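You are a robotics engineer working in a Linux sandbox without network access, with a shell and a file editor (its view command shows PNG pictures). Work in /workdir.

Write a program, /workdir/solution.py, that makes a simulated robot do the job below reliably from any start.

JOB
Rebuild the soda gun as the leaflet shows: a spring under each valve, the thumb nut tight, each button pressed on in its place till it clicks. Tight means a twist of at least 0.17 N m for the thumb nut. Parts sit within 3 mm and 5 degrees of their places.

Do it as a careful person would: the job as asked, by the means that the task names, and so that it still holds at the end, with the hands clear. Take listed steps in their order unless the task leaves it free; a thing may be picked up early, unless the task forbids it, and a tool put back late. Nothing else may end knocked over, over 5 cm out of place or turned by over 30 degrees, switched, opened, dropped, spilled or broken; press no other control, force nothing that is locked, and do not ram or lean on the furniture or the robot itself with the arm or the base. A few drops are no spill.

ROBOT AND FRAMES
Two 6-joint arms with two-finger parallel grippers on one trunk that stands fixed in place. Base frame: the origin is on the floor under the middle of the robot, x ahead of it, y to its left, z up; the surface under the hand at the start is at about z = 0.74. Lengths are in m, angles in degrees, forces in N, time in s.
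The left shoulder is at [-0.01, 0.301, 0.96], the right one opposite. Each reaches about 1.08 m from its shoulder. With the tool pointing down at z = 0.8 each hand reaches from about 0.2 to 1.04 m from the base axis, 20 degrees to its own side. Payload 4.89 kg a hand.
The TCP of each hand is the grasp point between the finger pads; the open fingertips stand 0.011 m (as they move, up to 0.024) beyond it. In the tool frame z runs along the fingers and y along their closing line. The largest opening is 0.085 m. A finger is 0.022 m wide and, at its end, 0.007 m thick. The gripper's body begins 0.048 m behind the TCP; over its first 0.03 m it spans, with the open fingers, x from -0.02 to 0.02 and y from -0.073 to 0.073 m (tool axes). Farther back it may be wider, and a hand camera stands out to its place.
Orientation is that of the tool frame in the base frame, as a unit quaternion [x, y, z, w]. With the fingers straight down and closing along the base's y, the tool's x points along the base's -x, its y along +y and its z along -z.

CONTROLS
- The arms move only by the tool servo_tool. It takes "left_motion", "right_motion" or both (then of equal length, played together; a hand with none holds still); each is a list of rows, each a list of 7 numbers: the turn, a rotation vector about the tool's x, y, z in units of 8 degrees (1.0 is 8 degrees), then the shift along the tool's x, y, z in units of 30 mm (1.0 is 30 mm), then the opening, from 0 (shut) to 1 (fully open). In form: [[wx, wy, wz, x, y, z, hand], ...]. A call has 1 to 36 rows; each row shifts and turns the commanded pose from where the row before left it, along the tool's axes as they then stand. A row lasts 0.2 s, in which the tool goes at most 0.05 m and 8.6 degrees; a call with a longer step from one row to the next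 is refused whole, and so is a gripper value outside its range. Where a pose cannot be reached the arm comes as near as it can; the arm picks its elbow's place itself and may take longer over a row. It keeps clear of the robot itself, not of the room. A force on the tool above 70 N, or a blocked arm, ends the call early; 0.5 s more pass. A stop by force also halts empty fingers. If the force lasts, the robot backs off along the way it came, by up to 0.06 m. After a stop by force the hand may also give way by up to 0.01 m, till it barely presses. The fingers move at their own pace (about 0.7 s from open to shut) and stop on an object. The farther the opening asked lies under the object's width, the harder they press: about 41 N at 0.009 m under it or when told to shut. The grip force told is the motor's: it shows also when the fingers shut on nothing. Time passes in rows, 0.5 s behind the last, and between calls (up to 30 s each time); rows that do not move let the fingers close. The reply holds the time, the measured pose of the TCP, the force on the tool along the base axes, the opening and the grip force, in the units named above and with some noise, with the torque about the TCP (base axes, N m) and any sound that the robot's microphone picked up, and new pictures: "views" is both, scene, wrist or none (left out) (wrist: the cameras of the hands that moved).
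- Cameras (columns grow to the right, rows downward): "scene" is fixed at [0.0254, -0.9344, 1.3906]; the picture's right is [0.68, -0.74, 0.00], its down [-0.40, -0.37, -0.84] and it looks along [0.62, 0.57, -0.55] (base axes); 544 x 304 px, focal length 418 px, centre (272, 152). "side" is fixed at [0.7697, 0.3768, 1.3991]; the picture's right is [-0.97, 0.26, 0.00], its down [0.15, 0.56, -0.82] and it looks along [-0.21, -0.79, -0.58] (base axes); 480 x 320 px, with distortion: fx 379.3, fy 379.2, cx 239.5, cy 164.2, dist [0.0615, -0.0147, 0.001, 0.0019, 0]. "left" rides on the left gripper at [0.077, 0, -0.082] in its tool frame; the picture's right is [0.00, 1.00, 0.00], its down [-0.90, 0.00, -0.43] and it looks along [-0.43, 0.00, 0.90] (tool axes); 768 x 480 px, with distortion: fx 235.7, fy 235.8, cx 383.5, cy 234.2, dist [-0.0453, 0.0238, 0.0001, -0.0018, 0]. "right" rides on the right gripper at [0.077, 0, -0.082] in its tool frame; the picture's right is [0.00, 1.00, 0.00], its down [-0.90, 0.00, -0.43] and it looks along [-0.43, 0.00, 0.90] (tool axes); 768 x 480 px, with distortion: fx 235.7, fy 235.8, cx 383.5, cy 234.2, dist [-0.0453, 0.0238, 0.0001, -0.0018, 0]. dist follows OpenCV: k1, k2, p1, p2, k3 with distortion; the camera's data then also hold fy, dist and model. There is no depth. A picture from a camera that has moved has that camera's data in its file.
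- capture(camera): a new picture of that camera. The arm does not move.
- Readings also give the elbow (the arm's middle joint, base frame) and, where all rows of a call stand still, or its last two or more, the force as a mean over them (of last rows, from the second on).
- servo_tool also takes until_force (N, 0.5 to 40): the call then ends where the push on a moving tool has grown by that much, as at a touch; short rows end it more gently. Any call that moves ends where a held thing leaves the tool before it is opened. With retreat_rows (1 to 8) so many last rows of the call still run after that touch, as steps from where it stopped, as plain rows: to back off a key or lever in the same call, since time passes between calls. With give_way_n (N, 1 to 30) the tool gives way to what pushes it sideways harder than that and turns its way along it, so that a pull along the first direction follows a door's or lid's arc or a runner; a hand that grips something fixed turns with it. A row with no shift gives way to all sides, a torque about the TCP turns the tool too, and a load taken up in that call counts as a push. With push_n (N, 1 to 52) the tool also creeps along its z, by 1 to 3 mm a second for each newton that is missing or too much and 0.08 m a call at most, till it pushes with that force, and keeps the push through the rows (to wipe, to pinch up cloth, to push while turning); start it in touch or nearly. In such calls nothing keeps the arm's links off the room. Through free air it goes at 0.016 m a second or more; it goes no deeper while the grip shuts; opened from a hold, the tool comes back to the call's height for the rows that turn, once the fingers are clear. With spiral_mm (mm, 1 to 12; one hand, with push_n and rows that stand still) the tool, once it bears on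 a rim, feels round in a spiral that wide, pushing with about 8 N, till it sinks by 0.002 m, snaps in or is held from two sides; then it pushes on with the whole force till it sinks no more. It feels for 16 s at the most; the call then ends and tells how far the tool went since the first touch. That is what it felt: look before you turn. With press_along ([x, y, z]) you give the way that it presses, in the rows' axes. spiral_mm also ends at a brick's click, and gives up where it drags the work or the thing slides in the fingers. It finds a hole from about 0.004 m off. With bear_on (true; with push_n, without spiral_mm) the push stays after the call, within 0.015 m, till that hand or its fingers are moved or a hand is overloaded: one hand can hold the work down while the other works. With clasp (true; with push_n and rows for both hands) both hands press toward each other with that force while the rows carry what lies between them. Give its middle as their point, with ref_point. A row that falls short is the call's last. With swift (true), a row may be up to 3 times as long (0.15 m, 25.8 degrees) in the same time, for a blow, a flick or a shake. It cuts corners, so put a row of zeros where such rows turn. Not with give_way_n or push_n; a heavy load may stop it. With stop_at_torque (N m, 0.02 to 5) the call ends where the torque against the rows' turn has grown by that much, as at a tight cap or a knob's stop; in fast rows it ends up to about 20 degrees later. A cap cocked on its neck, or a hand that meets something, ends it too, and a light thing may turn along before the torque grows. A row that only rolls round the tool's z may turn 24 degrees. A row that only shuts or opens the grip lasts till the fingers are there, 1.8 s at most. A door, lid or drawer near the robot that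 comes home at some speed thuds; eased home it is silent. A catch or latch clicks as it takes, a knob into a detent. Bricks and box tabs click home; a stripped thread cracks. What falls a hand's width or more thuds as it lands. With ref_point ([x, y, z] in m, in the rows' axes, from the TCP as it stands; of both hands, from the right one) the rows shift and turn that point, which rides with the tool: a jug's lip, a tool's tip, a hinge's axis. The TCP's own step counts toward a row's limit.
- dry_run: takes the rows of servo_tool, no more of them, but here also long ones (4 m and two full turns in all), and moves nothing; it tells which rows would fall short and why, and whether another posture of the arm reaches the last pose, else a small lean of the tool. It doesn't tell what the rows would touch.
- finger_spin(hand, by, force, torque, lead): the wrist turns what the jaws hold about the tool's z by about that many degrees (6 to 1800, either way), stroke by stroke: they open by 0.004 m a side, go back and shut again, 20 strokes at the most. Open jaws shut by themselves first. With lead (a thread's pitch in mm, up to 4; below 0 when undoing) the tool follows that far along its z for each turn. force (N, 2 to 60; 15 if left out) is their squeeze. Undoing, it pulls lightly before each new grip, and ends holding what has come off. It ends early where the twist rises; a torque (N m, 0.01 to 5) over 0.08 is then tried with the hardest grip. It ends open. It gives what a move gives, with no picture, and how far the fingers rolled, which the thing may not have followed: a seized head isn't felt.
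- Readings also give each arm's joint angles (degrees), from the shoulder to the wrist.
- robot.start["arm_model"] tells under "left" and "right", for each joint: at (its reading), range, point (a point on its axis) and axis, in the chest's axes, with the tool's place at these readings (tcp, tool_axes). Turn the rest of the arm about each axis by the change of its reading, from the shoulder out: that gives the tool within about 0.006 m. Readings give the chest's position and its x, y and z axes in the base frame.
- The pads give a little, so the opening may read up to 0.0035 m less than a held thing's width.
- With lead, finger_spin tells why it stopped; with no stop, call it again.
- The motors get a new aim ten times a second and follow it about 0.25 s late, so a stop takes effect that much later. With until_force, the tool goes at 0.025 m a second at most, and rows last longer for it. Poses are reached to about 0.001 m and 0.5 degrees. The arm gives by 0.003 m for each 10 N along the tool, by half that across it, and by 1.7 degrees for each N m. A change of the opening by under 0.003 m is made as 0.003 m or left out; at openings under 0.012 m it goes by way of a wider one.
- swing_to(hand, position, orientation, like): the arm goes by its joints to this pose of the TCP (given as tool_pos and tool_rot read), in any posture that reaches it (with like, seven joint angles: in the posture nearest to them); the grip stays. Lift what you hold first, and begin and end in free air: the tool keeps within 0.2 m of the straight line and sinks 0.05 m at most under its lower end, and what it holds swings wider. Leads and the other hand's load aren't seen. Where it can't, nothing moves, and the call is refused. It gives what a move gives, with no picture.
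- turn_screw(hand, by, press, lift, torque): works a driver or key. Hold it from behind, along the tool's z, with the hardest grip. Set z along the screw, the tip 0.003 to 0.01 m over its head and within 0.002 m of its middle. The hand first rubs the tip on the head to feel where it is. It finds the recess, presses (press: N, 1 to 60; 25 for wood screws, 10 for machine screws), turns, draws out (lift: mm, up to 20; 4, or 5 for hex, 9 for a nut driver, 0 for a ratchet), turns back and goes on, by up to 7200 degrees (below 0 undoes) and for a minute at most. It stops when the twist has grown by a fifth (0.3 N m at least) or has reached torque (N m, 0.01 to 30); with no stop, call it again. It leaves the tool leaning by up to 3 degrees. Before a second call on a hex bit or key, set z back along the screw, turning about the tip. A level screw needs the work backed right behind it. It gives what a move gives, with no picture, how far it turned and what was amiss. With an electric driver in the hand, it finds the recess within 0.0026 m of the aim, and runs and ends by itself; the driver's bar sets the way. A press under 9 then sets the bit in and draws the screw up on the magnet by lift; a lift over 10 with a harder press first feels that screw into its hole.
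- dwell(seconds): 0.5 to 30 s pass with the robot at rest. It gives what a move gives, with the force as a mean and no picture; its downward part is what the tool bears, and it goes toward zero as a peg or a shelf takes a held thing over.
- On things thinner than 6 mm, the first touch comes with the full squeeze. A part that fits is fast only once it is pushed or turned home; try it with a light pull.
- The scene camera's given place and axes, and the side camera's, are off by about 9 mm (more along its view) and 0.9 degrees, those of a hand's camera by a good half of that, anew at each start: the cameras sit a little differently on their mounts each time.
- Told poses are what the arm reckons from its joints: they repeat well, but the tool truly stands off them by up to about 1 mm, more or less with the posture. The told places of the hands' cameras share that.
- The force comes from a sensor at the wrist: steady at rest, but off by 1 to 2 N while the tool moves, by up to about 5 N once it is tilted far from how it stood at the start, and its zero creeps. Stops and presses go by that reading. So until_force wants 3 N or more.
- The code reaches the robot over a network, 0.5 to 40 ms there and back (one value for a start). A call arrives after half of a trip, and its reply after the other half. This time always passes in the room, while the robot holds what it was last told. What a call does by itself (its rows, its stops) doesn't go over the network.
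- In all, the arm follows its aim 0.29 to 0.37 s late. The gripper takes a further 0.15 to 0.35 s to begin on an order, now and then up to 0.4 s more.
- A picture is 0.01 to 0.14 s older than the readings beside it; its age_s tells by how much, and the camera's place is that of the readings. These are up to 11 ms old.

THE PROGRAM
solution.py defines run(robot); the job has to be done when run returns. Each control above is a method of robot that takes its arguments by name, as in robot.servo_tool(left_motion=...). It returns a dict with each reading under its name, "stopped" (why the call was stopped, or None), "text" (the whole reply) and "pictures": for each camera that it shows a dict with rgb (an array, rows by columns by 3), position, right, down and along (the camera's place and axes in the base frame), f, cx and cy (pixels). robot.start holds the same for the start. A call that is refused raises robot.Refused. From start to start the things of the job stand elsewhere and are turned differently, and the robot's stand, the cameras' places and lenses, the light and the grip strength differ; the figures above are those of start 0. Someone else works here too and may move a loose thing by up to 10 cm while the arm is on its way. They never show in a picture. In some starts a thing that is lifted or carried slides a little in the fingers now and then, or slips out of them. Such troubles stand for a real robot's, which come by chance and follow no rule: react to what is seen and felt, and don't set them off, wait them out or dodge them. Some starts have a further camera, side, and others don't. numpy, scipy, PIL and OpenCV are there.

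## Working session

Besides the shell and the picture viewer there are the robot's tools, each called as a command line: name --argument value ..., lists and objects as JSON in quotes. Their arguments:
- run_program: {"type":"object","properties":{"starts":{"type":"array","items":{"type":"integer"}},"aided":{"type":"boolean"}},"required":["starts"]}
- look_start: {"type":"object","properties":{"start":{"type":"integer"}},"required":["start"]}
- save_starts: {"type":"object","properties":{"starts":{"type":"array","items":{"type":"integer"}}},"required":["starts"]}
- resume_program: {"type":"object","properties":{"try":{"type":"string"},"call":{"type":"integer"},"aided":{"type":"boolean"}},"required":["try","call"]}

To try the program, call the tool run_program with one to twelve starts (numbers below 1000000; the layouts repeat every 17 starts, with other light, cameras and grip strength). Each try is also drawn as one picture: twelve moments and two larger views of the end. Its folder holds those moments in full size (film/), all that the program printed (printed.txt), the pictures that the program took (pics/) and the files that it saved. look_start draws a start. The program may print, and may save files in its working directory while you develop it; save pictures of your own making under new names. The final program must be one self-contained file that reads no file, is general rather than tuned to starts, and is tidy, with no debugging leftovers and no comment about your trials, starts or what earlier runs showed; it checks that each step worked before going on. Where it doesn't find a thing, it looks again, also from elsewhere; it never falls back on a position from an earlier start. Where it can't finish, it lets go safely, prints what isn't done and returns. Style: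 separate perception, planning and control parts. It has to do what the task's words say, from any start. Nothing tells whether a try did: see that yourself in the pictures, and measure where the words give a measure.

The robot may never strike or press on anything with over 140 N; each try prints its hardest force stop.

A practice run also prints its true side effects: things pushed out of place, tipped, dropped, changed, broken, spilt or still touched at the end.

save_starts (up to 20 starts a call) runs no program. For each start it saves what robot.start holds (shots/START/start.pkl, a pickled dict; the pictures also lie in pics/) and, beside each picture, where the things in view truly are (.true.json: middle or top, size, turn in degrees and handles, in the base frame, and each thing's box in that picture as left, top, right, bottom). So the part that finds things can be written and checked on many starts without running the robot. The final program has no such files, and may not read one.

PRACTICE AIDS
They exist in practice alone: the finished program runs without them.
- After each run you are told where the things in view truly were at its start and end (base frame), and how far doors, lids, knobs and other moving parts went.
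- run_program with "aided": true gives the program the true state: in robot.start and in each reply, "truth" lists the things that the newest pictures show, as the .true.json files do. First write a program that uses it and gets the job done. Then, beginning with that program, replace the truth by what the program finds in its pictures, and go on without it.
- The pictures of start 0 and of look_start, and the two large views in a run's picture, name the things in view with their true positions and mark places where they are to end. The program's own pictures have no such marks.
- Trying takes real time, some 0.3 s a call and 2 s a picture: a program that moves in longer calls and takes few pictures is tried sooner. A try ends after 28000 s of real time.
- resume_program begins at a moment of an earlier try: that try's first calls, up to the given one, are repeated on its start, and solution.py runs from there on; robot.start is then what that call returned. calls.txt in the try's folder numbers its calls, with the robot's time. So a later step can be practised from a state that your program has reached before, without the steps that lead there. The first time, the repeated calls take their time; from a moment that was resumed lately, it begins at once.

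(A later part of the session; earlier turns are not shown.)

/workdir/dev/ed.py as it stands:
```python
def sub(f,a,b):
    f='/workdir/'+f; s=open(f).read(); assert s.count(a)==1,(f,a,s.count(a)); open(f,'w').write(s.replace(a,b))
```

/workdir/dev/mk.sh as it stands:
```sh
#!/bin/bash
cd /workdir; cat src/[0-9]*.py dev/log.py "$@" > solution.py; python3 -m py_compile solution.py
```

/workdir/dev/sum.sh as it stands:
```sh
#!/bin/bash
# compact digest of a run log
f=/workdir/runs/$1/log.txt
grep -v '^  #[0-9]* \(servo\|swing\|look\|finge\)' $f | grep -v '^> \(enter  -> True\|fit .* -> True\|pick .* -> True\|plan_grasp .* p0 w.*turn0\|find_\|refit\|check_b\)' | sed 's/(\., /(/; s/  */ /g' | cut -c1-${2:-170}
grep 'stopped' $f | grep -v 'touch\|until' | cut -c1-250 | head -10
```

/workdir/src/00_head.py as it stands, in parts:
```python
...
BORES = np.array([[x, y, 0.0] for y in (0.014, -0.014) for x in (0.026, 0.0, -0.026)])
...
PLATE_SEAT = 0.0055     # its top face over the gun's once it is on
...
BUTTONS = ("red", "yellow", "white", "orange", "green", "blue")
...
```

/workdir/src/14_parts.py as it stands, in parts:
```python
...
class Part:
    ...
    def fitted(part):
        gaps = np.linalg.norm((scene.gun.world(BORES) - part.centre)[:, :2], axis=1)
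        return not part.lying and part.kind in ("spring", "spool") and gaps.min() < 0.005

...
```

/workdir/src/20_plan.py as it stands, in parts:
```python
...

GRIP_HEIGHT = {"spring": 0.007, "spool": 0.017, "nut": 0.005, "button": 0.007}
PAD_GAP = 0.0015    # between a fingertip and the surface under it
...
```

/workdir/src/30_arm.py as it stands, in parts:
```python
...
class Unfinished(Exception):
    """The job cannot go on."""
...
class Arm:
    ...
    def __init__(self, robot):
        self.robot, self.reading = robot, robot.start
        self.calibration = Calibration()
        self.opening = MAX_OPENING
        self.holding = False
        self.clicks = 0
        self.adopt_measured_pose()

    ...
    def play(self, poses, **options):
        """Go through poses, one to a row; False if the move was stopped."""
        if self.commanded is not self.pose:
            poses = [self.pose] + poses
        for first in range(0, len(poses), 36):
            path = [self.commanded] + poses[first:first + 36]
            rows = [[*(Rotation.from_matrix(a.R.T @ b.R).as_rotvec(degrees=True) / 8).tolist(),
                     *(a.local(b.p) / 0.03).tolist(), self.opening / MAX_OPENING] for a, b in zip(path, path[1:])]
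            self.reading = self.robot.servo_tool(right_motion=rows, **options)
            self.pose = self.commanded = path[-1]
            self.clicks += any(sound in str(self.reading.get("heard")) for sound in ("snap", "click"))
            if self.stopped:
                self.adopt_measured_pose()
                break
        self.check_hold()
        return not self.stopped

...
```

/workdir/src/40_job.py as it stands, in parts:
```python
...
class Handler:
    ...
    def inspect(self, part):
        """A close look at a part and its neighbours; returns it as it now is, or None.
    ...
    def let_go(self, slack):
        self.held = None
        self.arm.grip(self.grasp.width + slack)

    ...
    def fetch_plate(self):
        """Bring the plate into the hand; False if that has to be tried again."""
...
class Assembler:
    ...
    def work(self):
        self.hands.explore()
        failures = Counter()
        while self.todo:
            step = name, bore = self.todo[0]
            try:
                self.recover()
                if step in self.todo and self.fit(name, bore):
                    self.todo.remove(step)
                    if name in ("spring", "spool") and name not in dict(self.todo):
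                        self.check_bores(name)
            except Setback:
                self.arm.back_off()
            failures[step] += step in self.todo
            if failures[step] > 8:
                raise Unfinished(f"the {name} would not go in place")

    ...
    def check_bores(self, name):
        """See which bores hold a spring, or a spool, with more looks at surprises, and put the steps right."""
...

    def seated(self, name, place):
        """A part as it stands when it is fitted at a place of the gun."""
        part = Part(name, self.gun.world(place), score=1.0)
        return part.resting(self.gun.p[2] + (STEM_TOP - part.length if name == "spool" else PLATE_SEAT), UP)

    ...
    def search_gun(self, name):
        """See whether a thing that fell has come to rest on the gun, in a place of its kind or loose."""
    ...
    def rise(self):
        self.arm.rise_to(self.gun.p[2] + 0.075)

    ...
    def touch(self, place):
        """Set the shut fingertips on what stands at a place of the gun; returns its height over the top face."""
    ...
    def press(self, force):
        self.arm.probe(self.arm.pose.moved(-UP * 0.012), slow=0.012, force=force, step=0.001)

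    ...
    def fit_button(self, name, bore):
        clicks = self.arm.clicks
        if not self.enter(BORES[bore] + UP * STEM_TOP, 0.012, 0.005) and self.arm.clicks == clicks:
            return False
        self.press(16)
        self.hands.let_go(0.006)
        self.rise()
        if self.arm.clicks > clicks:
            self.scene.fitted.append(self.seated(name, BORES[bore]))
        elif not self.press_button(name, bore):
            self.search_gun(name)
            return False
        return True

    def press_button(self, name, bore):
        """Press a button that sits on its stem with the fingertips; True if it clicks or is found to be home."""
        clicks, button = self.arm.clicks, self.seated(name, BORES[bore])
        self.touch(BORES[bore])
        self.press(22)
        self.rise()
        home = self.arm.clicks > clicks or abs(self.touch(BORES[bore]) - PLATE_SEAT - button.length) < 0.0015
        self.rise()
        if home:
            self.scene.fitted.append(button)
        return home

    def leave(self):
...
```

View /tmp/ends.png

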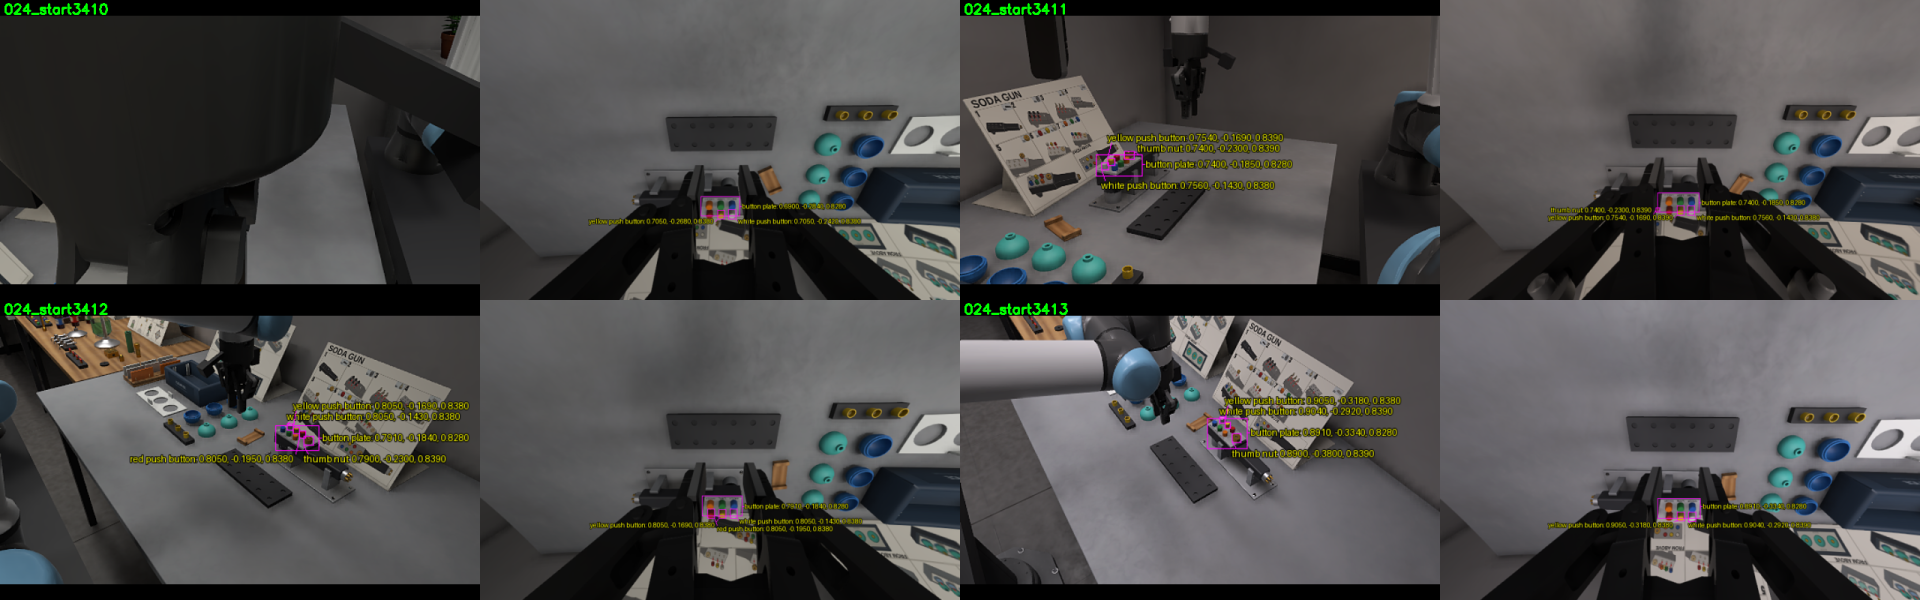

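```bash
cd /workdir && grep -n "snap" -B3 -A3 runs/024_start3411/log.txt | cut -c1-260 | sed 's/stopped in row/row/; s/the commanded pose is now the measured one//' | head -70; grep -n "EXC fetch_plate" -B6 -A3 runs/024_start3411/log.txt | cut -c1-200; grep -n "plate" runs/024_start3411/log.txt | cut -c1-200
```

```text
361-  #252 servo19  t663.6 p[0.7543, -0.1945, 0.8907] F[-0.1, -0.2, 0.8] w0.0160 f25 
362-  #253 servo12 {'until_force': 4.0} t666.6 p[0.7545, -0.1942, 0.8641] F[0.0, 0.0, 1.8] w0.0160 f24 {'stopped': "row 12 (right hand): the force on the tool changed by as much as was asked; the commanded pose now lies on the row's line, as far alo
363-> enter  -> True 0.5s
364:  #254 servo13 {'until_force': 16} t669.7 p[0.7549, -0.1945, 0.8615] F[0.4, 0.6, -1.1] w0.0157 f25 {'stopped': "row 13 (right hand): the force on the tool changed by as much as was asked; the commanded pose now lies on the row's line, as far alo
365-  #255 servo2  t671.1 p[0.7549, -0.1945, 0.8614] F[0.0, 0.4, 1.0] w0.0220 f0 
366-  #256 servo4  t672.5 p[0.7546, -0.1945, 0.9006] F[0.2, 0.2, 0.1] w0.0220 f0 
367-> fit (., red, 0) -> True 2.1s
--
378-  #264 servo15  t688.2 p[0.7547, -0.1689, 0.8897] F[0.0, 0.3, 0.9] w0.0157 f25 
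379-  #265 servo12 {'until_force': 4.0} t691.2 p[0.7546, -0.1686, 0.864] F[0.6, 0.2, 1.4] w0.0157 f25 {'stopped': "row 12 (right hand): the force on the tool changed by as much as was asked; the commanded pose now lies on the row's line, as far alon
380-> enter  -> True 0.6s
381:  #266 servo13 {'until_force': 16} t694.3 p[0.755, -0.1684, 0.8609] F[0.8, 0.2, 0.0] w0.0157 f25 {'stopped': "row 13 (right hand): the force on the tool changed by as much as was asked; the commanded pose now lies on the row's line, as far along
382-  #267 servo2  t695.7 p[0.7549, -0.1683, 0.8617] F[1.2, 0.1, 0.5] w0.0216 f0 
383-  #268 servo4  t697.1 p[0.7543, -0.1684, 0.9015] F[0.2, 0.2, 0.0] w0.0216 f0 
384-> fit (., yellow, 1) -> True 1.8s
--
395-  #276 servo17  t714.0 p[0.7546, -0.1425, 0.8893] F[0.3, 0.2, 0.6] w0.0157 f25 
396-  #277 servo12 {'until_force': 4.0} t717.2 p[0.7549, -0.1426, 0.8628] F[0.2, 0.6, 1.3] w0.0157 f25 {'stopped': "row 12 (right hand): the force on the tool changed by as much as was asked; the commanded pose now lies on the row's line, as far alo
397-> enter  -> True 0.6s
398:  #278 servo13 {'until_force': 16} t720.4 p[0.755, -0.1426, 0.8582] F[-0.7, 0.0, 15.8] w0.0157 f24 {'heard': 'snap'}
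399-  #279 servo1  t722.0 p[0.7548, -0.1427, 0.8582] F[0.5, 0.4, 0.6] w0.0220 f0 
400-  #280 servo5  t723.6 p[0.7545, -0.1429, 0.8995] F[0.1, 0.2, -0.4] w0.0220 f0 
401-> fit (., white, 2) -> True 2.0s
--
412-  #288 servo17  t741.2 p[0.726, -0.1948, 0.8898] F[0.4, -0.1, 0.6] w0.0160 f24 
413-  #289 servo12 {'until_force': 4.0} t744.3 p[0.7263, -0.1946, 0.8627] F[0.5, -0.4, 1.2] w0.0160 f25 {'stopped': "row 12 (right hand): the force on the tool changed by as much as was asked; the commanded pose now lies on the row's line, as far al
414-> enter  -> True 0.7s
415:  #290 servo13 {'until_force': 16} t747.3 p[0.7264, -0.1943, 0.8604] F[0.6, -0.3, -0.2] w0.0160 f25 {'stopped': "row 13 (right hand): the force on the tool changed by as much as was asked; the commanded pose now lies on the row's line, as far al
416-  #291 servo2  t748.7 p[0.726, -0.1942, 0.8608] F[-1.2, 0.3, 1.9] w0.0216 f0 {'heard': 'pop'}
417-  #292 servo4  t750.1 p[0.7262, -0.1946, 0.9] F[0.3, 0.1, 0.3] w0.0220 f0 
418-> fit (., orange, 3) -> True 2.8s
--
429-  #300 servo16  t765.8 p[0.7269, -0.1684, 0.8901] F[0.1, 0.1, 0.2] w0.0160 f24 
430-  #301 servo12 {'until_force': 4.0} t768.8 p[0.7271, -0.1687, 0.8637] F[0.1, -0.1, 1.4] w0.0160 f25 {'stopped': "row 12 (right hand): the force on the tool changed by as much as was asked; the commanded pose now lies on the row's line, as far al
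431-> enter  -> True 0.3s
432:  #302 servo13 {'until_force': 16} t772.0 p[0.727, -0.1685, 0.8604] F[1.1, 0.6, 0.1] w0.0157 f25 {'stopped': "row 13 (right hand): the force on the tool changed by as much as was asked; the commanded pose now lies on the row's line, as far along
433-  #303 servo2  t773.6 p[0.7264, -0.1687, 0.8615] F[-2.3, -0.7, 2.3] w0.0216 f0 {'heard': 'pop'}
434-  #304 servo4  t775.0 p[0.7269, -0.1688, 0.9001] F[1.1, 0.0, -0.2] w0.0220 f0 
435-> fit (., green, 4) -> True 1.0s
--
446-  #312 servo15  t790.6 p[0.7258, -0.1424, 0.89] F[0.3, -0.2, 0.2] w0.0160 f25 
447-  #313 servo12 {'until_force': 4.0} t793.6 p[0.7268, -0.1424, 0.8638] F[0.1, 0.2, 0.9] w0.0160 f25 {'stopped': "row 12 (right hand): the force on the tool changed by as much as was asked; the commanded pose now lies on the row's line, as far alo
448-> enter  -> True 0.3s
449:  #314 servo13 {'until_force': 16} t797.0 p[0.7269, -0.1422, 0.8606] F[0.4, 0.1, 1.4] w0.0160 f25 {'stopped': "row 13 (right hand): the force on the tool changed by as much as was asked; the commanded pose now lies on the row's line, as far alon
450-  #315 servo2  t798.6 p[0.7259, -0.1425, 0.8609] F[-0.8, 0.2, 1.6] w0.0216 f0 {'heard': 'pop'}
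451:  #316 servo4  t800.0 p[0.7263, -0.1426, 0.8994] F[-0.1, -0.3, 0.0] w0.0220 f0 {'heard': 'snap'}
452-> fit (., blue, 5) -> True 1.6s
453-  #317 servo1  t801.2 p[0.7263, -0.1425, 0.8994] F[-0.1, 0.0, 0.0] w0.0301 f0 
454-  #318 servo1  t802.0 p[0.726, -0.1425, 0.909] F[0.1, 0.2, -0.3] w0.0301 f0 
256-> find_plate  -> [0.7515 0.014  0.7585] y-21.0 0.9s
257-> plan_plate_grasp  -> Grasp([0.765  0.0088 0.77  ] s-21 p-0 w0.058 turn0) 0.4s
258-  #175 servo5  t353.5 p[0.7648, 0.0089, 0.8108] F[0.9, -0.3, 0.3] w0.0704 f0 
259-  #176 servo8 {'until_force': 4.0} t355.7 p[0.7653, 0.0091, 0.7704] F[0.3, 0.4, 0.5] w0.0704 f0 
260-  #177 servo1  t356.9 p[0.7653, 0.0091, 0.7704] F[0.2, 0.3, 0.7] w0.0580 f25 
261-  #178 servo4  t358.2 p[0.7645, 0.0089, 0.8105] F[0.7, -0.2, 0.0] w0.0403 f0 {'stopped': 'stopped in row 4 (right hand): the held thing left the tool; the commanded pose is now the measured one'}
262:EXC fetch_plate Setback the held thing has left the fingers
263-EXC fit Setback the held thing has left the fingers
264-  #179 servo3  t359.4 p[0.7645, 0.009, 0.8303] F[0.2, -0.4, -0.1] w0.0403 f0 
265-  #180 servo2  t360.4 p[0.7644, 0.0088, 0.8502] F[0.1, 0.0, 0.0] w0.0403 f0 
43:> refit_plate  -> [0.7518 0.0143 0.7582] y-21.1 0.3s
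44:> find_plate  -> [0.7518 0.0143 0.7582] y-21.1 6.4s
254:  #174 look fetch_plate
255:> refit_plate  -> [0.7515 0.014  0.7585] y-21.0 0.2s
256:> find_plate  -> [0.7515 0.014  0.7585] y-21.0 0.9s
257:> plan_plate_grasp  -> Grasp([0.765  0.0088 0.77  ] s-21 p-0 w0.058 turn0) 0.4s
262:EXC fetch_plate Setback the held thing has left the fingers
269:> refit_plate  -> None 0.3s
270:> find_plate  -> None 1.8s
271:> search_gun (., plate) -> None 2.1s
303:> refit_plate  -> [0.7494 0.0133 0.7573] y-23.5 0.3s
304:> find_plate  -> [0.7494 0.0133 0.7573] y-23.5 11.0s
306:> fetch_plate (.) -> False 31.8s
307:> fit (., plate, None) -> False 31.8s
309:  #216 look fetch_plate
310:> refit_plate  -> [0.749  0.0135 0.7582] y-23.3 0.2s
311:> find_plate  -> [0.749  0.0135 0.7582] y-23.3 0.8s
312:> plan_plate_grasp  -> Grasp([0.7624 0.0077 0.7698] s-23 p-0 w0.058 turn0) 0.3s
317:> fetch_plate (.) -> True 1.8s
319:  #222 look fit_plate
320:> refit_plate  -> [ 0.7401 -0.1685  0.8645] y-90.1 0.2s
326:> fit (., plate, None) -> True 2.3s
```

```bash
cd /workdir && for r in runs/01[5-9]* runs/02*; do echo $r $(grep -o "^  #[0-9]* [a-z0-9]* .*'heard': '[^']*'" $r/log.txt | sed "s/^  #\([0-9]*\) \([a-z0-9]*\).*'heard': '\([^']*\)'/\1:\2:\3/" | tr '\n' ' '); done; grep -n "snap\|pop" runs/024_start3411/calls.txt | head; grep -v "^  #" runs/024_start3411/log.txt | grep TEXT | head
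```

```text
runs/015_start3 209:servo13:snap 221:servo13:snap 233:servo13:snap 245:servo13:snap 257:servo13:snap 269:servo13:snap
runs/016_start0 220:servo13:snap 232:servo13:snap 244:servo13:snap 256:servo13:snap 268:servo13:snap 280:servo13:snap
runs/016_start1 220:servo13:snap 232:servo13:snap 244:servo13:snap 256:servo13:snap 268:servo13:snap 280:servo13:snap
runs/016_start4 264:servo19:thud
runs/016_start5
runs/017_start8 49:servo1:thud 102:servo1:thud 121:servo1:thud 133:servo1:thud 160:servo1:thud 172:servo1:thud 191:servo1:thud 211:servo1:thud 223:servo1:thud 236:servo1:thud 256:servo1:thud 406:servo1:thud 425:servo1:thud
runs/018_start4
runs/019_start6
runs/020_start23 285:servo13:snap 316:servo13:snap 328:servo13:snap 340:servo13:snap 352:servo13:snap 362:servo17:thud, thud 452:servo13:snap
runs/021_start2
runs/022_start3407 213:servo13:snap 236:servo13:snap 248:servo13:snap 260:servo13:snap 272:servo13:snap 284:servo13:snap
runs/022_start3408 282:servo13:snap 294:servo13:snap 306:servo13:snap 318:servo13:snap 330:servo13:snap 342:servo13:snap
runs/023_start3402 360:servo13:snap 372:servo13:snap 384:servo13:snap 396:servo13:snap 408:servo13:snap 420:servo13:snap
runs/023_start3404 353:servo13:snap 365:servo13:snap 377:servo13:snap 389:servo13:snap 409:servo13:snap 421:servo13:snap
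runs/023_start3405 214:servo13:snap 226:servo13:snap 238:servo13:snap 250:servo13:snap 320:servo13:snap 332:servo13:snap
runs/023_start3409 232:servo13:snap 244:servo13:snap 256:servo13:snap 268:servo13:snap 269:servo2:pop 280:servo13:snap 281:servo1:pop 292:servo13:snap 293:servo2:pop
runs/024_start3410 262:servo13:snap 274:servo13:snap 286:servo13:snap 298:servo13:snap 310:servo13:snap 322:servo13:snap
runs/024_start3411 254:servo13:snap 266:servo13:snap 278:servo13:snap 290:servo13:snap 291:servo2:pop 302:servo13:snap 303:servo2:pop 314:servo13:snap 315:servo2:pop 316:servo4:snap
runs/024_start3412 246:servo13:snap 258:servo13:snap 270:servo13:snap 282:servo13:snap 294:servo13:snap 314:servo13:snap
runs/024_start3413 215:servo13:snap 227:servo13:snap 261:servo13:snap 273:servo13:snap 293:servo13:snap 336:servo13:snap 337:servo2:pop
```

```bash
cd /workdir && cat > /tmp/e.py <<'EOF'
exec(open('/workdir/dev/ed.py').read())
sub('src/20_plan.py','"nut": 0.005, "button": 0.007}','"nut": 0.005, "button": 0.009}')
sub('src/30_arm.py','''        self.clicks = 0
''','''        self.clicks = self.pops = 0     # how often a catch was heard to take, and to let go
''')
sub('src/30_arm.py','''            self.clicks += any(sound in str(self.reading.get("heard")) for sound in ("snap", "click"))
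''','''            heard = str(self.reading.get("heard"))
            self.clicks += "snap" in heard or "click" in heard
            self.pops += "pop" in heard
''')
sub('src/40_job.py','''                        self.check_bores(name)
            except Setback:''','''                        self.check_bores(name)
                if not self.todo:
                    self.check_buttons()
            except Setback:''')
sub('src/40_job.py','''    def seated(self, name, place):''','''    def check_buttons(self):
        """Press each button once more, since a finger may have pushed one off its catch, and put the steps right."""
        for _ in range(3):
            pops = self.arm.pops
            self.todo = [(name, k) for k, name in enumerate(BUTTONS) if not self.press_button(name, k)]
            if self.arm.pops == pops:
                break
        else:
            raise Unfinished("a button keeps coming off its catch")
        for name, _ in list(self.todo):
            self.search_gun(name)

    def seated(self, name, place):''')
sub('src/40_job.py','''        self.hands.let_go(0.006)
        self.rise()
        if self.arm.clicks > clicks:''','''        self.hands.let_go(0.005)
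        self.rise()
        if self.arm.clicks > clicks:''')
sub('src/40_job.py','''        self.touch(BORES[bore])
        self.press(22)
        self.rise()
        home = self.arm.clicks > clicks or abs(self.touch(BORES[bore]) - PLATE_SEAT - button.length) < 0.0015
        self.rise()
        if home:
            self.scene.fitted.append(button)
        return home
''','''        height = self.touch(BORES[bore])
        self.press(20)
        self.rise()
        home = self.arm.clicks > clicks or abs(height - PLATE_SEAT - button.length) < 0.0025
        self.scene.fitted = [part for part in self.scene.fitted if part.name != name] + [button] * home
        return home
''')
EOF
python3 /tmp/e.py; dev/mk.sh; cat > dev/s2.sh <<'EOF'
#!/bin/bash
for r in /workdir/runs/$1*; do r=$(basename $r); L=/workdir/runs/$r/log.txt; echo == $r; dev/sum.sh $r 150 | grep -v "^> inspect.*-> [a-z]*\[[-0-9. ]*\] 0\.[5-9]" | grep -v 'bore_signs\|calibrate\|fetch_plate.*True\|plan_plate_grasp -> G\|finge\|^> touch\|press_button.*True' | head -${2:-50}; grep bore_signs $L | sed 's/.*(\(....\)[0-9]*, \(....\).*/\1,\2/' | tr '\n' ' '; echo; echo touch $(grep '^> touch' $L | awk '{print $4}'); echo $(grep -o "^  #[0-9]* [a-z0-9]* .*'heard': '[^']*'" $L | sed "s/^  #\([0-9]*\) \([a-z0-9]*\).*'heard': '\([^']*\)'/\1:\3/") nut $(grep finge $L | sed 's/.*torque.: \([0-9.]*\).*{\(.......\).*rolled.: \([0-9]*\).*/\1\2\3/'); grep -v ^EXC /workdir/runs/$r/printed.txt | tail -5; done
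EOF
```

```text
(no output)
```

run_program --starts '[3409,3411,3414,3415]'

```text
start 3409: the program ran to its end; ended at 758 s after 281 calls; force stops 0; side effects: none; picture: runs/025_start3409/film.png
truly, at the start (base frame, m): valve spring middle [0.546, -0.11, 0.748], turned -144.0 degrees; valve spool middle [0.444, -0.315, 0.754], turned 63.0 degrees; valve spring middle [0.767, -0.221, 0.748], turned 124.0 degrees; valve spool middle [0.812, -0.259, 0.754], turned 51.0 degrees; valve spring middle [0.833, -0.546, 0.748], turned 74.0 degrees; valve spool middle [0.479, -0.304, 0.754], turned -27.0 degrees; valve spring middle [0.667, -0.39, 0.748], turned 108.0 degrees; valve spool middle [0.557, -0.158, 0.754], turned -69.0 degrees; valve spring middle [0.534, -0.552, 0.748], turned 168.0 degrees; valve spool middle [0.677, -0.231, 0.754], turned 167.0 degrees; valve spring middle [0.685, -0.553, 0.748], turned -32.0 degrees; valve spool middle [0.662, -0.346, 0.754], turned 57.0 degrees; button plate middle [0.722, -0.142, 0.756], turned 26.0 degrees; thumb nut middle [0.7, -0.651, 0.748], turned -72.0 degrees; white push button middle [0.833, -0.337, 0.747], turned 72.0 degrees; yellow push button middle [0.462, -0.363, 0.747], turned -46.0 degrees
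truly, at the end (base frame, m): valve spring middle [0.755, -0.319, 0.805], turned -133.0 degrees; valve spool middle [0.754, -0.345, 0.827], turned 64.0 degrees; valve spring middle [0.727, -0.319, 0.805], turned 128.0 degrees; valve spring middle [0.727, -0.294, 0.805], turned 34.0 degrees; valve spool middle [0.755, -0.319, 0.827], turned -28.0 degrees; valve spring middle [0.755, -0.293, 0.805], turned 173.0 degrees; valve spool middle [0.754, -0.293, 0.827], turned -69.0 degrees; valve spring middle [0.754, -0.345, 0.805], turned 158.0 degrees; valve spool middle [0.727, -0.319, 0.827], turned 166.0 degrees; valve spring middle [0.727, -0.344, 0.805], turned -15.0 degrees; valve spool middle [0.726, -0.345, 0.827], turned -13.0 degrees; button plate middle [0.741, -0.334, 0.828], turned -90.0 degrees; thumb nut middle [0.74, -0.38, 0.839], turned -96.0 degrees; white push button middle [0.755, -0.293, 0.838], turned 16.0 degrees; yellow push button middle [0.755, -0.319, 0.838], turned -46.0 degrees; red push button middle [0.755, -0.345, 0.838], turned -166.0 degrees
call last):
  File "solution.py", line 1977, in run
    try: _run(spy)
         ~~~~^^^^^
  File "solution.py", line 1901, in run
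    assembler.work()
    ~~~~~~~~~~~~~~^^
  File "solution.py", line 1696, in work
    self.check_buttons()
    ~~~~~~~~~~~~~~~~~~^^
  File "solution.py", line 1728, in check_buttons
    self.todo = [(name, k) for k, name in enumerate(BUTTONS) if not self.press_button(name, k)]
                                                                    ~~~~~~~~~~~~~~~~~^^^^^^^^^
  File "solution.py", line 1962, in g
    try: r=f(*a,**k)
           ~^^^^^^^^
  File "solution.py", line 1882, in press_button
    self.scene.fitted = [part for part in self.scene.fitted if part.name != name] + [button] * home
                                                                                    ~~~~~~~~~^~~~~~
TypeError: can't multiply sequence by non-int of type 'numpy.bool'

start 3411: the program ran to its end; ended at 791 s after 318 calls; force stops 0; side effects: none; picture: runs/025_start3411/film.png
truly, at the start (base frame, m): valve spring middle [0.623, 0.039, 0.748], turned 117.0 degrees; valve spool middle [0.514, -0.369, 0.754], turned -29.0 degrees; valve spring middle [0.429, -0.249, 0.748], turned 159.0 degrees; valve spool middle [0.503, -0.14, 0.754], turned -111.0 degrees; valve spring middle [0.48, -0.029, 0.748], turned 64.0 degrees; valve spool middle [0.663, -0.285, 0.754], turned 163.0 degrees; valve spring middle [0.667, 0.001, 0.748], turned -9.0 degrees; valve spool middle [0.561, 0.012, 0.754], turned 62.0 degrees; valve spring middle [0.511, -0.336, 0.748], turned -118.0 degrees; valve spool middle [0.655, -0.323, 0.754], turned 4.0 degrees; valve spring middle [0.662, -0.175, 0.748], turned 119.0 degrees; valve spool middle [0.644, -0.51, 0.754], turned -8.0 degrees; button plate middle [0.766, 0.008, 0.756], turned -21.0 degrees; thumb nut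 middle [0.621, -0.434, 0.748], turned -6.0 degrees; white push button middle [0.833, -0.257, 0.747], turned 173.0 degrees; yellow push button middle [0.597, -0.348, 0.747], turned -57.0 degrees
truly, at the end (base frame, m): valve spring middle [0.726, -0.195, 0.805], turned 111.0 degrees; valve spool middle [0.754, -0.195, 0.827], turned -29.0 degrees; valve spring middle [0.754, -0.195, 0.805], turned 166.0 degrees; valve spool middle [0.754, -0.169, 0.827], turned -110.0 degrees; valve spring middle [0.726, -0.143, 0.805], turned 75.0 degrees; valve spool middle [0.726, -0.169, 0.827], turned -128.0 degrees; valve spring middle [0.727, -0.168, 0.805], turned 37.0 degrees; valve spool middle [0.726, -0.143, 0.827], turned 61.0 degrees; valve spring middle [0.755, -0.169, 0.805], turned -102.0 degrees; valve spool middle [0.726, -0.195, 0.827], turned 54.0 degrees; valve spring middle [0.754, -0.143, 0.805], turned 25.0 degrees; valve spool middle [0.754, -0.143, 0.827], turned -10.0 degrees; button plate middle [0.741, -0.185, 0.828], turned -90.0 degrees; thumb nut middle [0.74, -0.23, 0.839], turned -76.0 degrees; white push button middle [0.755, -0.143, 0.838], turned 112.0 degrees; yellow push button middle [0.755, -0.169, 0.838], turned -59.0 degrees
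call last):
  File "solution.py", line 1977, in run
    try: _run(spy)
         ~~~~^^^^^
  File "solution.py", line 1901, in run
    assembler.work()
    ~~~~~~~~~~~~~~^^
  File "solution.py", line 1696, in work
    self.check_buttons()
    ~~~~~~~~~~~~~~~~~~^^
  File "solution.py", line 1728, in check_buttons
    self.todo = [(name, k) for k, name in enumerate(BUTTONS) if not self.press_button(name, k)]
                                                                    ~~~~~~~~~~~~~~~~~^^^^^^^^^
  File "solution.py", line 1962, in g
    try: r=f(*a,**k)
           ~^^^^^^^^
  File "solution.py", line 1882, in press_button
    self.scene.fitted = [part for part in self.scene.fitted if part.name != name] + [button] * home
                                                                                    ~~~~~~~~~^~~~~~
TypeError: can't multiply sequence by non-int of type 'numpy.bool'

start 3414: the program ran to its end; ended at 796 s after 299 calls; force stops 0; side effects: none; picture: runs/025_start3414/film.png
truly, at the start (base frame, m): valve spring middle [0.434, -0.373, 0.748], turned 29.0 degrees; valve spool middle [0.611, -0.473, 0.754], turned -35.0 degrees; valve spring middle [0.571, -0.501, 0.748], turned -130.0 degrees; valve spool middle [0.861, -0.154, 0.754], turned -71.0 degrees; valve spring middle [0.578, -0.637, 0.748], turned 124.0 degrees; valve spool middle [0.885, -0.19, 0.754], turned -72.0 degrees; valve spring middle [0.466, -0.438, 0.748], turned 156.0 degrees; valve spool middle [0.467, -0.208, 0.754], turned 53.0 degrees; valve spring middle [0.834, -0.314, 0.748], turned -131.0 degrees; valve spool middle [0.661, -0.494, 0.754], turned 54.0 degrees; valve spring middle [0.526, -0.272, 0.748], turned 77.0 degrees; valve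 spool middle [0.615, -0.145, 0.754], turned 121.0 degrees; button plate middle [0.73, -0.172, 0.756], turned -20.0 degrees; thumb nut middle [0.571, -0.546, 0.748], turned 14.0 degrees; white push button middle [0.667, -0.277, 0.747], turned -103.0 degrees; yellow push button middle [0.484, -0.245, 0.747], turned -45.0 degrees
truly, at the end (base frame, m): valve spring middle [0.754, -0.344, 0.805], turned 28.0 degrees; valve spool middle [0.754, -0.319, 0.827], turned -35.0 degrees; valve spring middle [0.726, -0.344, 0.805], turned -143.0 degrees; valve spool middle [0.726, -0.318, 0.827], turned -71.0 degrees; valve spring middle [0.726, -0.318, 0.805], turned 148.0 degrees; valve spool middle [0.726, -0.292, 0.827], turned -73.0 degrees; valve spring middle [0.754, -0.318, 0.805], turned 159.0 degrees; valve spool middle [0.754, -0.344, 0.827], turned 52.0 degrees; valve spring middle [0.726, -0.292, 0.805], turned -64.0 degrees; valve spool middle [0.754, -0.293, 0.827], turned 114.0 degrees; valve spring middle [0.754, -0.292, 0.805], turned 166.0 degrees; valve spool middle [0.726, -0.344, 0.827], turned 122.0 degrees; button plate middle [0.74, -0.334, 0.828], turned -90.0 degrees; thumb nut middle [0.74, -0.379, 0.839], turned -19.0 degrees; white push button middle [0.754, -0.293, 0.838], turned -163.0 degrees; yellow push button middle [0.754, -0.319, 0.838], turned -45.0 degrees
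call last):
  File "solution.py", line 1977, in run
    try: _run(spy)
         ~~~~^^^^^
  File "solution.py", line 1901, in run
    assembler.work()
    ~~~~~~~~~~~~~~^^
  File "solution.py", line 1696, in work
    self.check_buttons()
    ~~~~~~~~~~~~~~~~~~^^
  File "solution.py", line 1728, in check_buttons
    self.todo = [(name, k) for k, name in enumerate(BUTTONS) if not self.press_button(name, k)]
                                                                    ~~~~~~~~~~~~~~~~~^^^^^^^^^
  File "solution.py", line 1962, in g
    try: r=f(*a,**k)
           ~^^^^^^^^
  File "solution.py", line 1882, in press_button
    self.scene.fitted = [part for part in self.scene.fitted if part.name != name] + [button] * home
                                                                                    ~~~~~~~~~^~~~~~
TypeError: can't multiply sequence by non-int of type 'numpy.bool'

start 3415: the program ran to its end; ended at 843 s after 326 calls; force stops 0; side effects: none; picture: runs/025_start3415/film.png
truly, at the start (base frame, m): valve spring middle [0.472, -0.157, 0.748], turned -68.0 degrees; valve spool middle [0.663, -0.173, 0.754], turned -8.0 degrees; valve spring middle [0.836, -0.009, 0.748], turned 127.0 degrees; valve spool middle [0.609, -0.405, 0.754], turned -160.0 degrees; valve spool middle [0.546, 0.022, 0.754], turned 44.0 degrees; valve spring middle [0.507, 0.013, 0.748], turned 53.0 degrees; valve spool middle [0.668, -0.353, 0.754], turned -38.0 degrees; valve spring middle [0.819, -0.192, 0.748], turned -96.0 degrees; valve spool middle [0.469, -0.106, 0.754], turned 123.0 degrees; valve spring middle [0.609, 0.003, 0.748], turned -31.0 degrees; valve spool middle [0.49, -0.314, 0.754], turned -83.0 degrees; button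 plate middle [0.713, -0.024, 0.756], turned -7.0 degrees; thumb nut middle [0.547, -0.381, 0.748], turned -96.0 degrees; white push button middle [0.559, -0.328, 0.747], turned -128.0 degrees; yellow push button middle [0.543, -0.495, 0.747], turned 154.0 degrees; red push button middle [0.83, -0.46, 0.747], turned 152.0 degrees
truly, at the end (base frame, m): valve spring middle [0.755, -0.195, 0.805], turned -79.0 degrees; valve spool middle [0.727, -0.194, 0.827], turned -78.0 degrees; valve spring middle [0.727, -0.143, 0.805], turned 148.0 degrees; valve spool middle [0.755, -0.169, 0.827], turned -160.0 degrees; valve spool middle [0.727, -0.169, 0.827], turned 43.0 degrees; valve spring middle [0.754, -0.169, 0.805], turned 50.0 degrees; valve spool middle [0.754, -0.143, 0.827], turned 32.0 degrees; valve spring middle [0.727, -0.17, 0.805], turned -19.0 degrees; valve spool middle [0.727, -0.143, 0.827], turned 122.0 degrees; valve spring middle [0.754, -0.142, 0.805], turned -35.0 degrees; valve spool middle [0.754, -0.195, 0.827], turned -83.0 degrees; button plate middle [0.741, -0.184, 0.828], turned -90.0 degrees; thumb nut middle [0.74, -0.23, 0.839], turned -128.0 degrees; white push button middle [0.755, -0.143, 0.838], turned -128.0 degrees; yellow push button middle [0.755, -0.169, 0.838], turned 154.0 degrees; red push button middle [0.755, -0.195, 0.838], turned -178.0 degrees
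call last):
  File "solution.py", line 1977, in run
    try: _run(spy)
         ~~~~^^^^^
  File "solution.py", line 1901, in run
    assembler.work()
    ~~~~~~~~~~~~~~^^
  File "solution.py", line 1696, in work
    self.check_buttons()
    ~~~~~~~~~~~~~~~~~~^^
  File "solution.py", line 1728, in check_buttons
    self.todo = [(name, k) for k, name in enumerate(BUTTONS) if not self.press_button(name, k)]
                                                                    ~~~~~~~~~~~~~~~~~^^^^^^^^^
  File "solution.py", line 1962, in g
    try: r=f(*a,**k)
           ~^^^^^^^^
  File "solution.py", line 1882, in press_button
    self.scene.fitted = [part for part in self.scene.fitted if part.name != name] + [button] * home
                                                                                    ~~~~~~~~~^~~~~~
TypeError: can't multiply sequence by non-int of type 'numpy.bool'
```

```bash
cd /workdir; dev/s2.sh 025 | grep -v "File\|~~\|self\.\|TypeE\|call last\|try:\|assembler"; grep -B8 "^EXC press_b" runs/025_start3411/log.txt | cut -c1-170
```

```text
== 025_start3409
> survey (.) -> None 35.5s
 ~^^^^^^^^

END calls 281 clock 758 real 1824 cpu 82
0.51,0.32 0.36,0.42 0.69,0.29 1.04,0.24 0.39,0.18 0.43,0.18 0.76,2.87 0.61,2.50 0.72,1.62 0.77,2.22 0.65,1.89 0.70,1.61 
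touch 0.0232 0.0214
213:snap 225:snap 237:snap 249:snap 261:snap 273:snap nut 0.28'finger970 0.28'finger900 0.28'stoppe315

== 025_start3411
> survey (.) -> None 37.8s
> survey (.) -> None 23.8s
 ~^^^^^^^^

END calls 318 clock 791 real 1924 cpu 104
0.44,0.36 0.88,0.42 0.59,0.21 0.68,0.25 1.21,0.16 0.44,0.15 0.94,2.67 0.72,2.31 0.86,1.57 0.75,1.89 0.69,1.76 0.78,1.60 
touch 0.0230 0.0224 0.0212
244:snap 256:snap 275:snap 286:snap 298:snap 310:snap nut 0.28'finger960 0.28'finger900 0.28'stoppe321

== 025_start3414
> survey (.) -> None 35.5s
 ~^^^^^^^^

END calls 299 clock 796 real 1825 cpu 82
1.06,0.28 0.59,0.32 0.58,0.19 0.54,0.16 0.38,0.13 0.36,0.08 0.84,2.57 0.76,2.29 0.82,1.50 0.84,2.04 0.75,1.74 0.89,1.46 
touch 0.0220 0.0202
215:snap 227:snap 247:snap 259:snap 279:snap 291:snap nut 0.28'finger970 0.28'finger900 0.28'stoppe315

== 025_start3415
> survey (.) -> None 35.5s
> inspect (spring[ 0.8024 -0.3064 0.746 ] axis[ 0.99 -0.1 0. ] 0.62) -> spring[ 0.8032 -0.3072 0.746 ] axis[1. 0. 0.] 0.56 5.0s
> put_away (.) -> None 0.6s
> inspect (spring[ 0.4403 -0.2089 0.746 ] axis[ 1. -0.09 -0. ] 0.56) -> spring[ 0.4389 -0.2104 0.746 ] axis[ 0.99 -0.1 0. ] 0.57 4.3s
> plan_grasp -> Grasp([ 0.4241 -0.2088 0.767 ] s-6 p-40 w0.012 turn90) 0.0s
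> put_away (.) -> None 0.1s
 ~^^^^^^^^

END calls 326 clock 843 real 1905 cpu 87
1.22,0.37 0.59,0.33 0.53,0.21 1.39,0.25 1.09,0.26 1.14,0.11 0.83,2.74 0.75,2.44 0.81,1.68 0.97,2.13 0.68,1.88 0.75,1.56 
touch 0.0222 0.0205
258:snap 270:snap 282:snap 294:snap 306:snap 318:snap nut 0.28'finger960 0.28'finger900 0.28'stoppe305

> fit (., blue, 5) -> True 1.4s
  #313 servo5  t782.1 p[0.7546, -0.1953, 0.8939] F[0.6, 0.2, -0.1] w0.0000 f20 
  #314 swing  t782.9 p[0.7544, -0.1943, 0.8939] F[0.5, -0.1, 0.1] w0.0000 f19 
  #315 servo1  t783.6 p[0.7544, -0.1944, 0.8939] F[0.6, -0.2, 0.4] w0.0000 f20 
  #316 servo11 {'until_force': 4.0} t786.2 p[0.7546, -0.1941, 0.87] F[0.4, -0.5, 1.7] w0.0000 f15 {'stopped': "stopped in row 10 (right hand): the force on the tool chang
> touch  -> 0.0212 0.0s
  #317 servo13 {'until_force': 20} t789.3 p[0.7548, -0.1941, 0.8699] F[-0.6, -0.2, 3.5] w0.0000 f16 {'stopped': "stopped in row 13 (right hand): the force on the tool cha
  #318 servo4  t790.7 p[0.7542, -0.194, 0.8992] F[0.2, 0.3, -0.3] w0.0000 f20 
EXC press_button TypeError can't multiply sequence by non-int of type 'numpy.bool'
```

```bash
cd /workdir && grep -B22 -A3 "^  #275 " runs/025_start3411/log.txt | cut -c1-130; for r in 024_start3412 025_start3409 025_start3411 025_start3414 025_start3415; do echo $r; grep -B2 "'until_force': 16" runs/$r/log.txt | grep '#' | sed 's/.*p\[[^,]*,[^,]*, \([0-9.]*\)\] F\[[^,]*,[^,]*, \([-0-9.]*\)\].* f\([0-9]*\).*/\1,\2,f\3/' | tr '\n' ' '; echo; done
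```

```text
> fit (., yellow, 1) -> True 1.8s
  #259 servo11  t672.4 p[0.833, -0.3333, 0.8005] F[-0.2, 0.1, 0.4] w0.0275 f0 
  #260 swing  t673.2 p[0.8336, -0.333, 0.8007] F[-0.6, 0.1, 0.6] w0.0275 f0 
  #261 look inspect white 0.8336 -0.2560 0.7470
> inspect (., white[ 0.8336 -0.256   0.747 ] 0.82) -> white[ 0.8331 -0.2561  0.747 ] 0.74 1.0s
> plan_grasp  -> Grasp([ 0.8331 -0.2561  0.773 ] s-50 p0 w0.016 turn0) 0.3s
  #262 servo8  t676.5 p[0.833, -0.2554, 0.813] F[0.2, 0.4, 0.3] w0.0281 f0 
  #263 servo8 {'until_force': 4.0} t678.7 p[0.8326, -0.2558, 0.7725] F[0.1, 0.3, 0.5] w0.0275 f0 
  #264 servo1  t679.9 p[0.8326, -0.2558, 0.7725] F[0.0, 0.3, 0.5] w0.0160 f25 
  #265 servo4  t681.3 p[0.8332, -0.2556, 0.8123] F[-0.3, -0.4, 0.4] w0.0160 f25 
> pick (., white[ 0.8331 -0.2561  0.747 ] 0.74) -> True 0.4s
  #266 servo15  t685.6 p[0.7545, -0.1422, 0.8917] F[0.4, 0.0, 1.0] w0.0137 f19 
  #267 servo12 {'until_force': 4.0} t688.8 p[0.7551, -0.1419, 0.865] F[0.6, 0.3, 1.1] w0.0137 f18 {'stopped': "stopped in row 12 (
> enter  -> True 0.7s
  #268 servo13 {'until_force': 16} t691.7 p[0.7551, -0.1421, 0.8648] F[0.3, 0.2, 2.0] w0.0137 f19 {'stopped': "stopped in row 12 (
  #269 servo2  t693.3 p[0.7545, -0.1422, 0.8636] F[0.3, 0.1, -0.1] w0.0212 f0 
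  #270 servo3  t694.5 p[0.7546, -0.1424, 0.8988] F[0.4, 0.0, 0.2] w0.0212 f0 
  #271 servo3  t695.7 p[0.7537, -0.1426, 0.8933] F[0.9, -0.6, 0.4] w0.0000 f17 
  #272 swing  t696.5 p[0.7545, -0.1423, 0.8937] F[0.2, 0.2, 0.3] w0.0000 f18 
  #273 servo1  t697.3 p[0.7545, -0.1424, 0.8939] F[0.3, 0.2, 0.3] w0.0000 f18 
  #274 servo11 {'until_force': 4.0} t699.6 p[0.7543, -0.1425, 0.8712] F[-0.2, -0.6, 1.0] w0.0000 f15 {'stopped': "stopped in row 9
> touch  -> 0.0224 0.0s
  #275 servo13 {'until_force': 20} t703.1 p[0.7555, -0.1422, 0.8702] F[-1.0, -0.8, 3.6] w0.0000 f15 {'stopped': "stopped in row 13
  #276 servo4  t704.5 p[0.7542, -0.1424, 0.8989] F[0.0, 0.1, 0.1] w0.0000 f18 
> press_button  -> True 0.1s
> fit (., white, 2) -> True 2.3s
024_start3412
0.8637,0.9,f 0.8625,1.0,f 0.8641,1.0,f 0.863,1.2,f 0.8635,0.3,f 0.8624,0.4,f 0.8638,1.3,f 0.8627,1.4,f 0.8639,1.6,f 0.8627,1.8,f 0.8625,1.0,f 0.8614,1.2,f 
025_start3409
0.866,1.3,f 0.8593,12.6,f21 0.866,1.9,f 0.8605,12.6,f21 0.865,1.7,f 0.8593,12.9,f21 0.8664,2.0,f 0.8604,13.8,f21 0.866,2.2,f 0.8608,13.7,f22 0.8652,1.6,f 0.8598,16.2,f21 
025_start3411
0.866,1.7,f 0.8636,-0.6,f 0.8656,1.4,f 0.8617,0.1,f 0.865,1.1,f 0.8648,2.0,f 0.8651,2.2,f 0.8604,14.9,f24 0.8661,1.4,f 0.8642,0.4,f 0.8661,1.0,f 0.8643,0.2,f 
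025_start3414
0.8658,1.7,f 0.8646,1.5,f 0.8657,1.5,f 0.8645,1.0,f 0.8654,1.1,f 0.8644,1.7,f 0.8658,0.9,f 0.8645,1.2,f 0.8663,0.5,f 0.8651,0.4,f 0.8659,0.4,f 0.8646,0.9,f 
025_start3415
0.8652,0.5,f 0.8641,1.2,f 0.8658,0.5,f 0.8644,0.7,f 0.8656,0.4,f 0.8643,0.3,f 0.8658,0.6,f 0.8645,0.6,f 0.8655,1.1,f 0.8641,0.5,f 0.866,1.1,f 0.8647,0.9,f 
```

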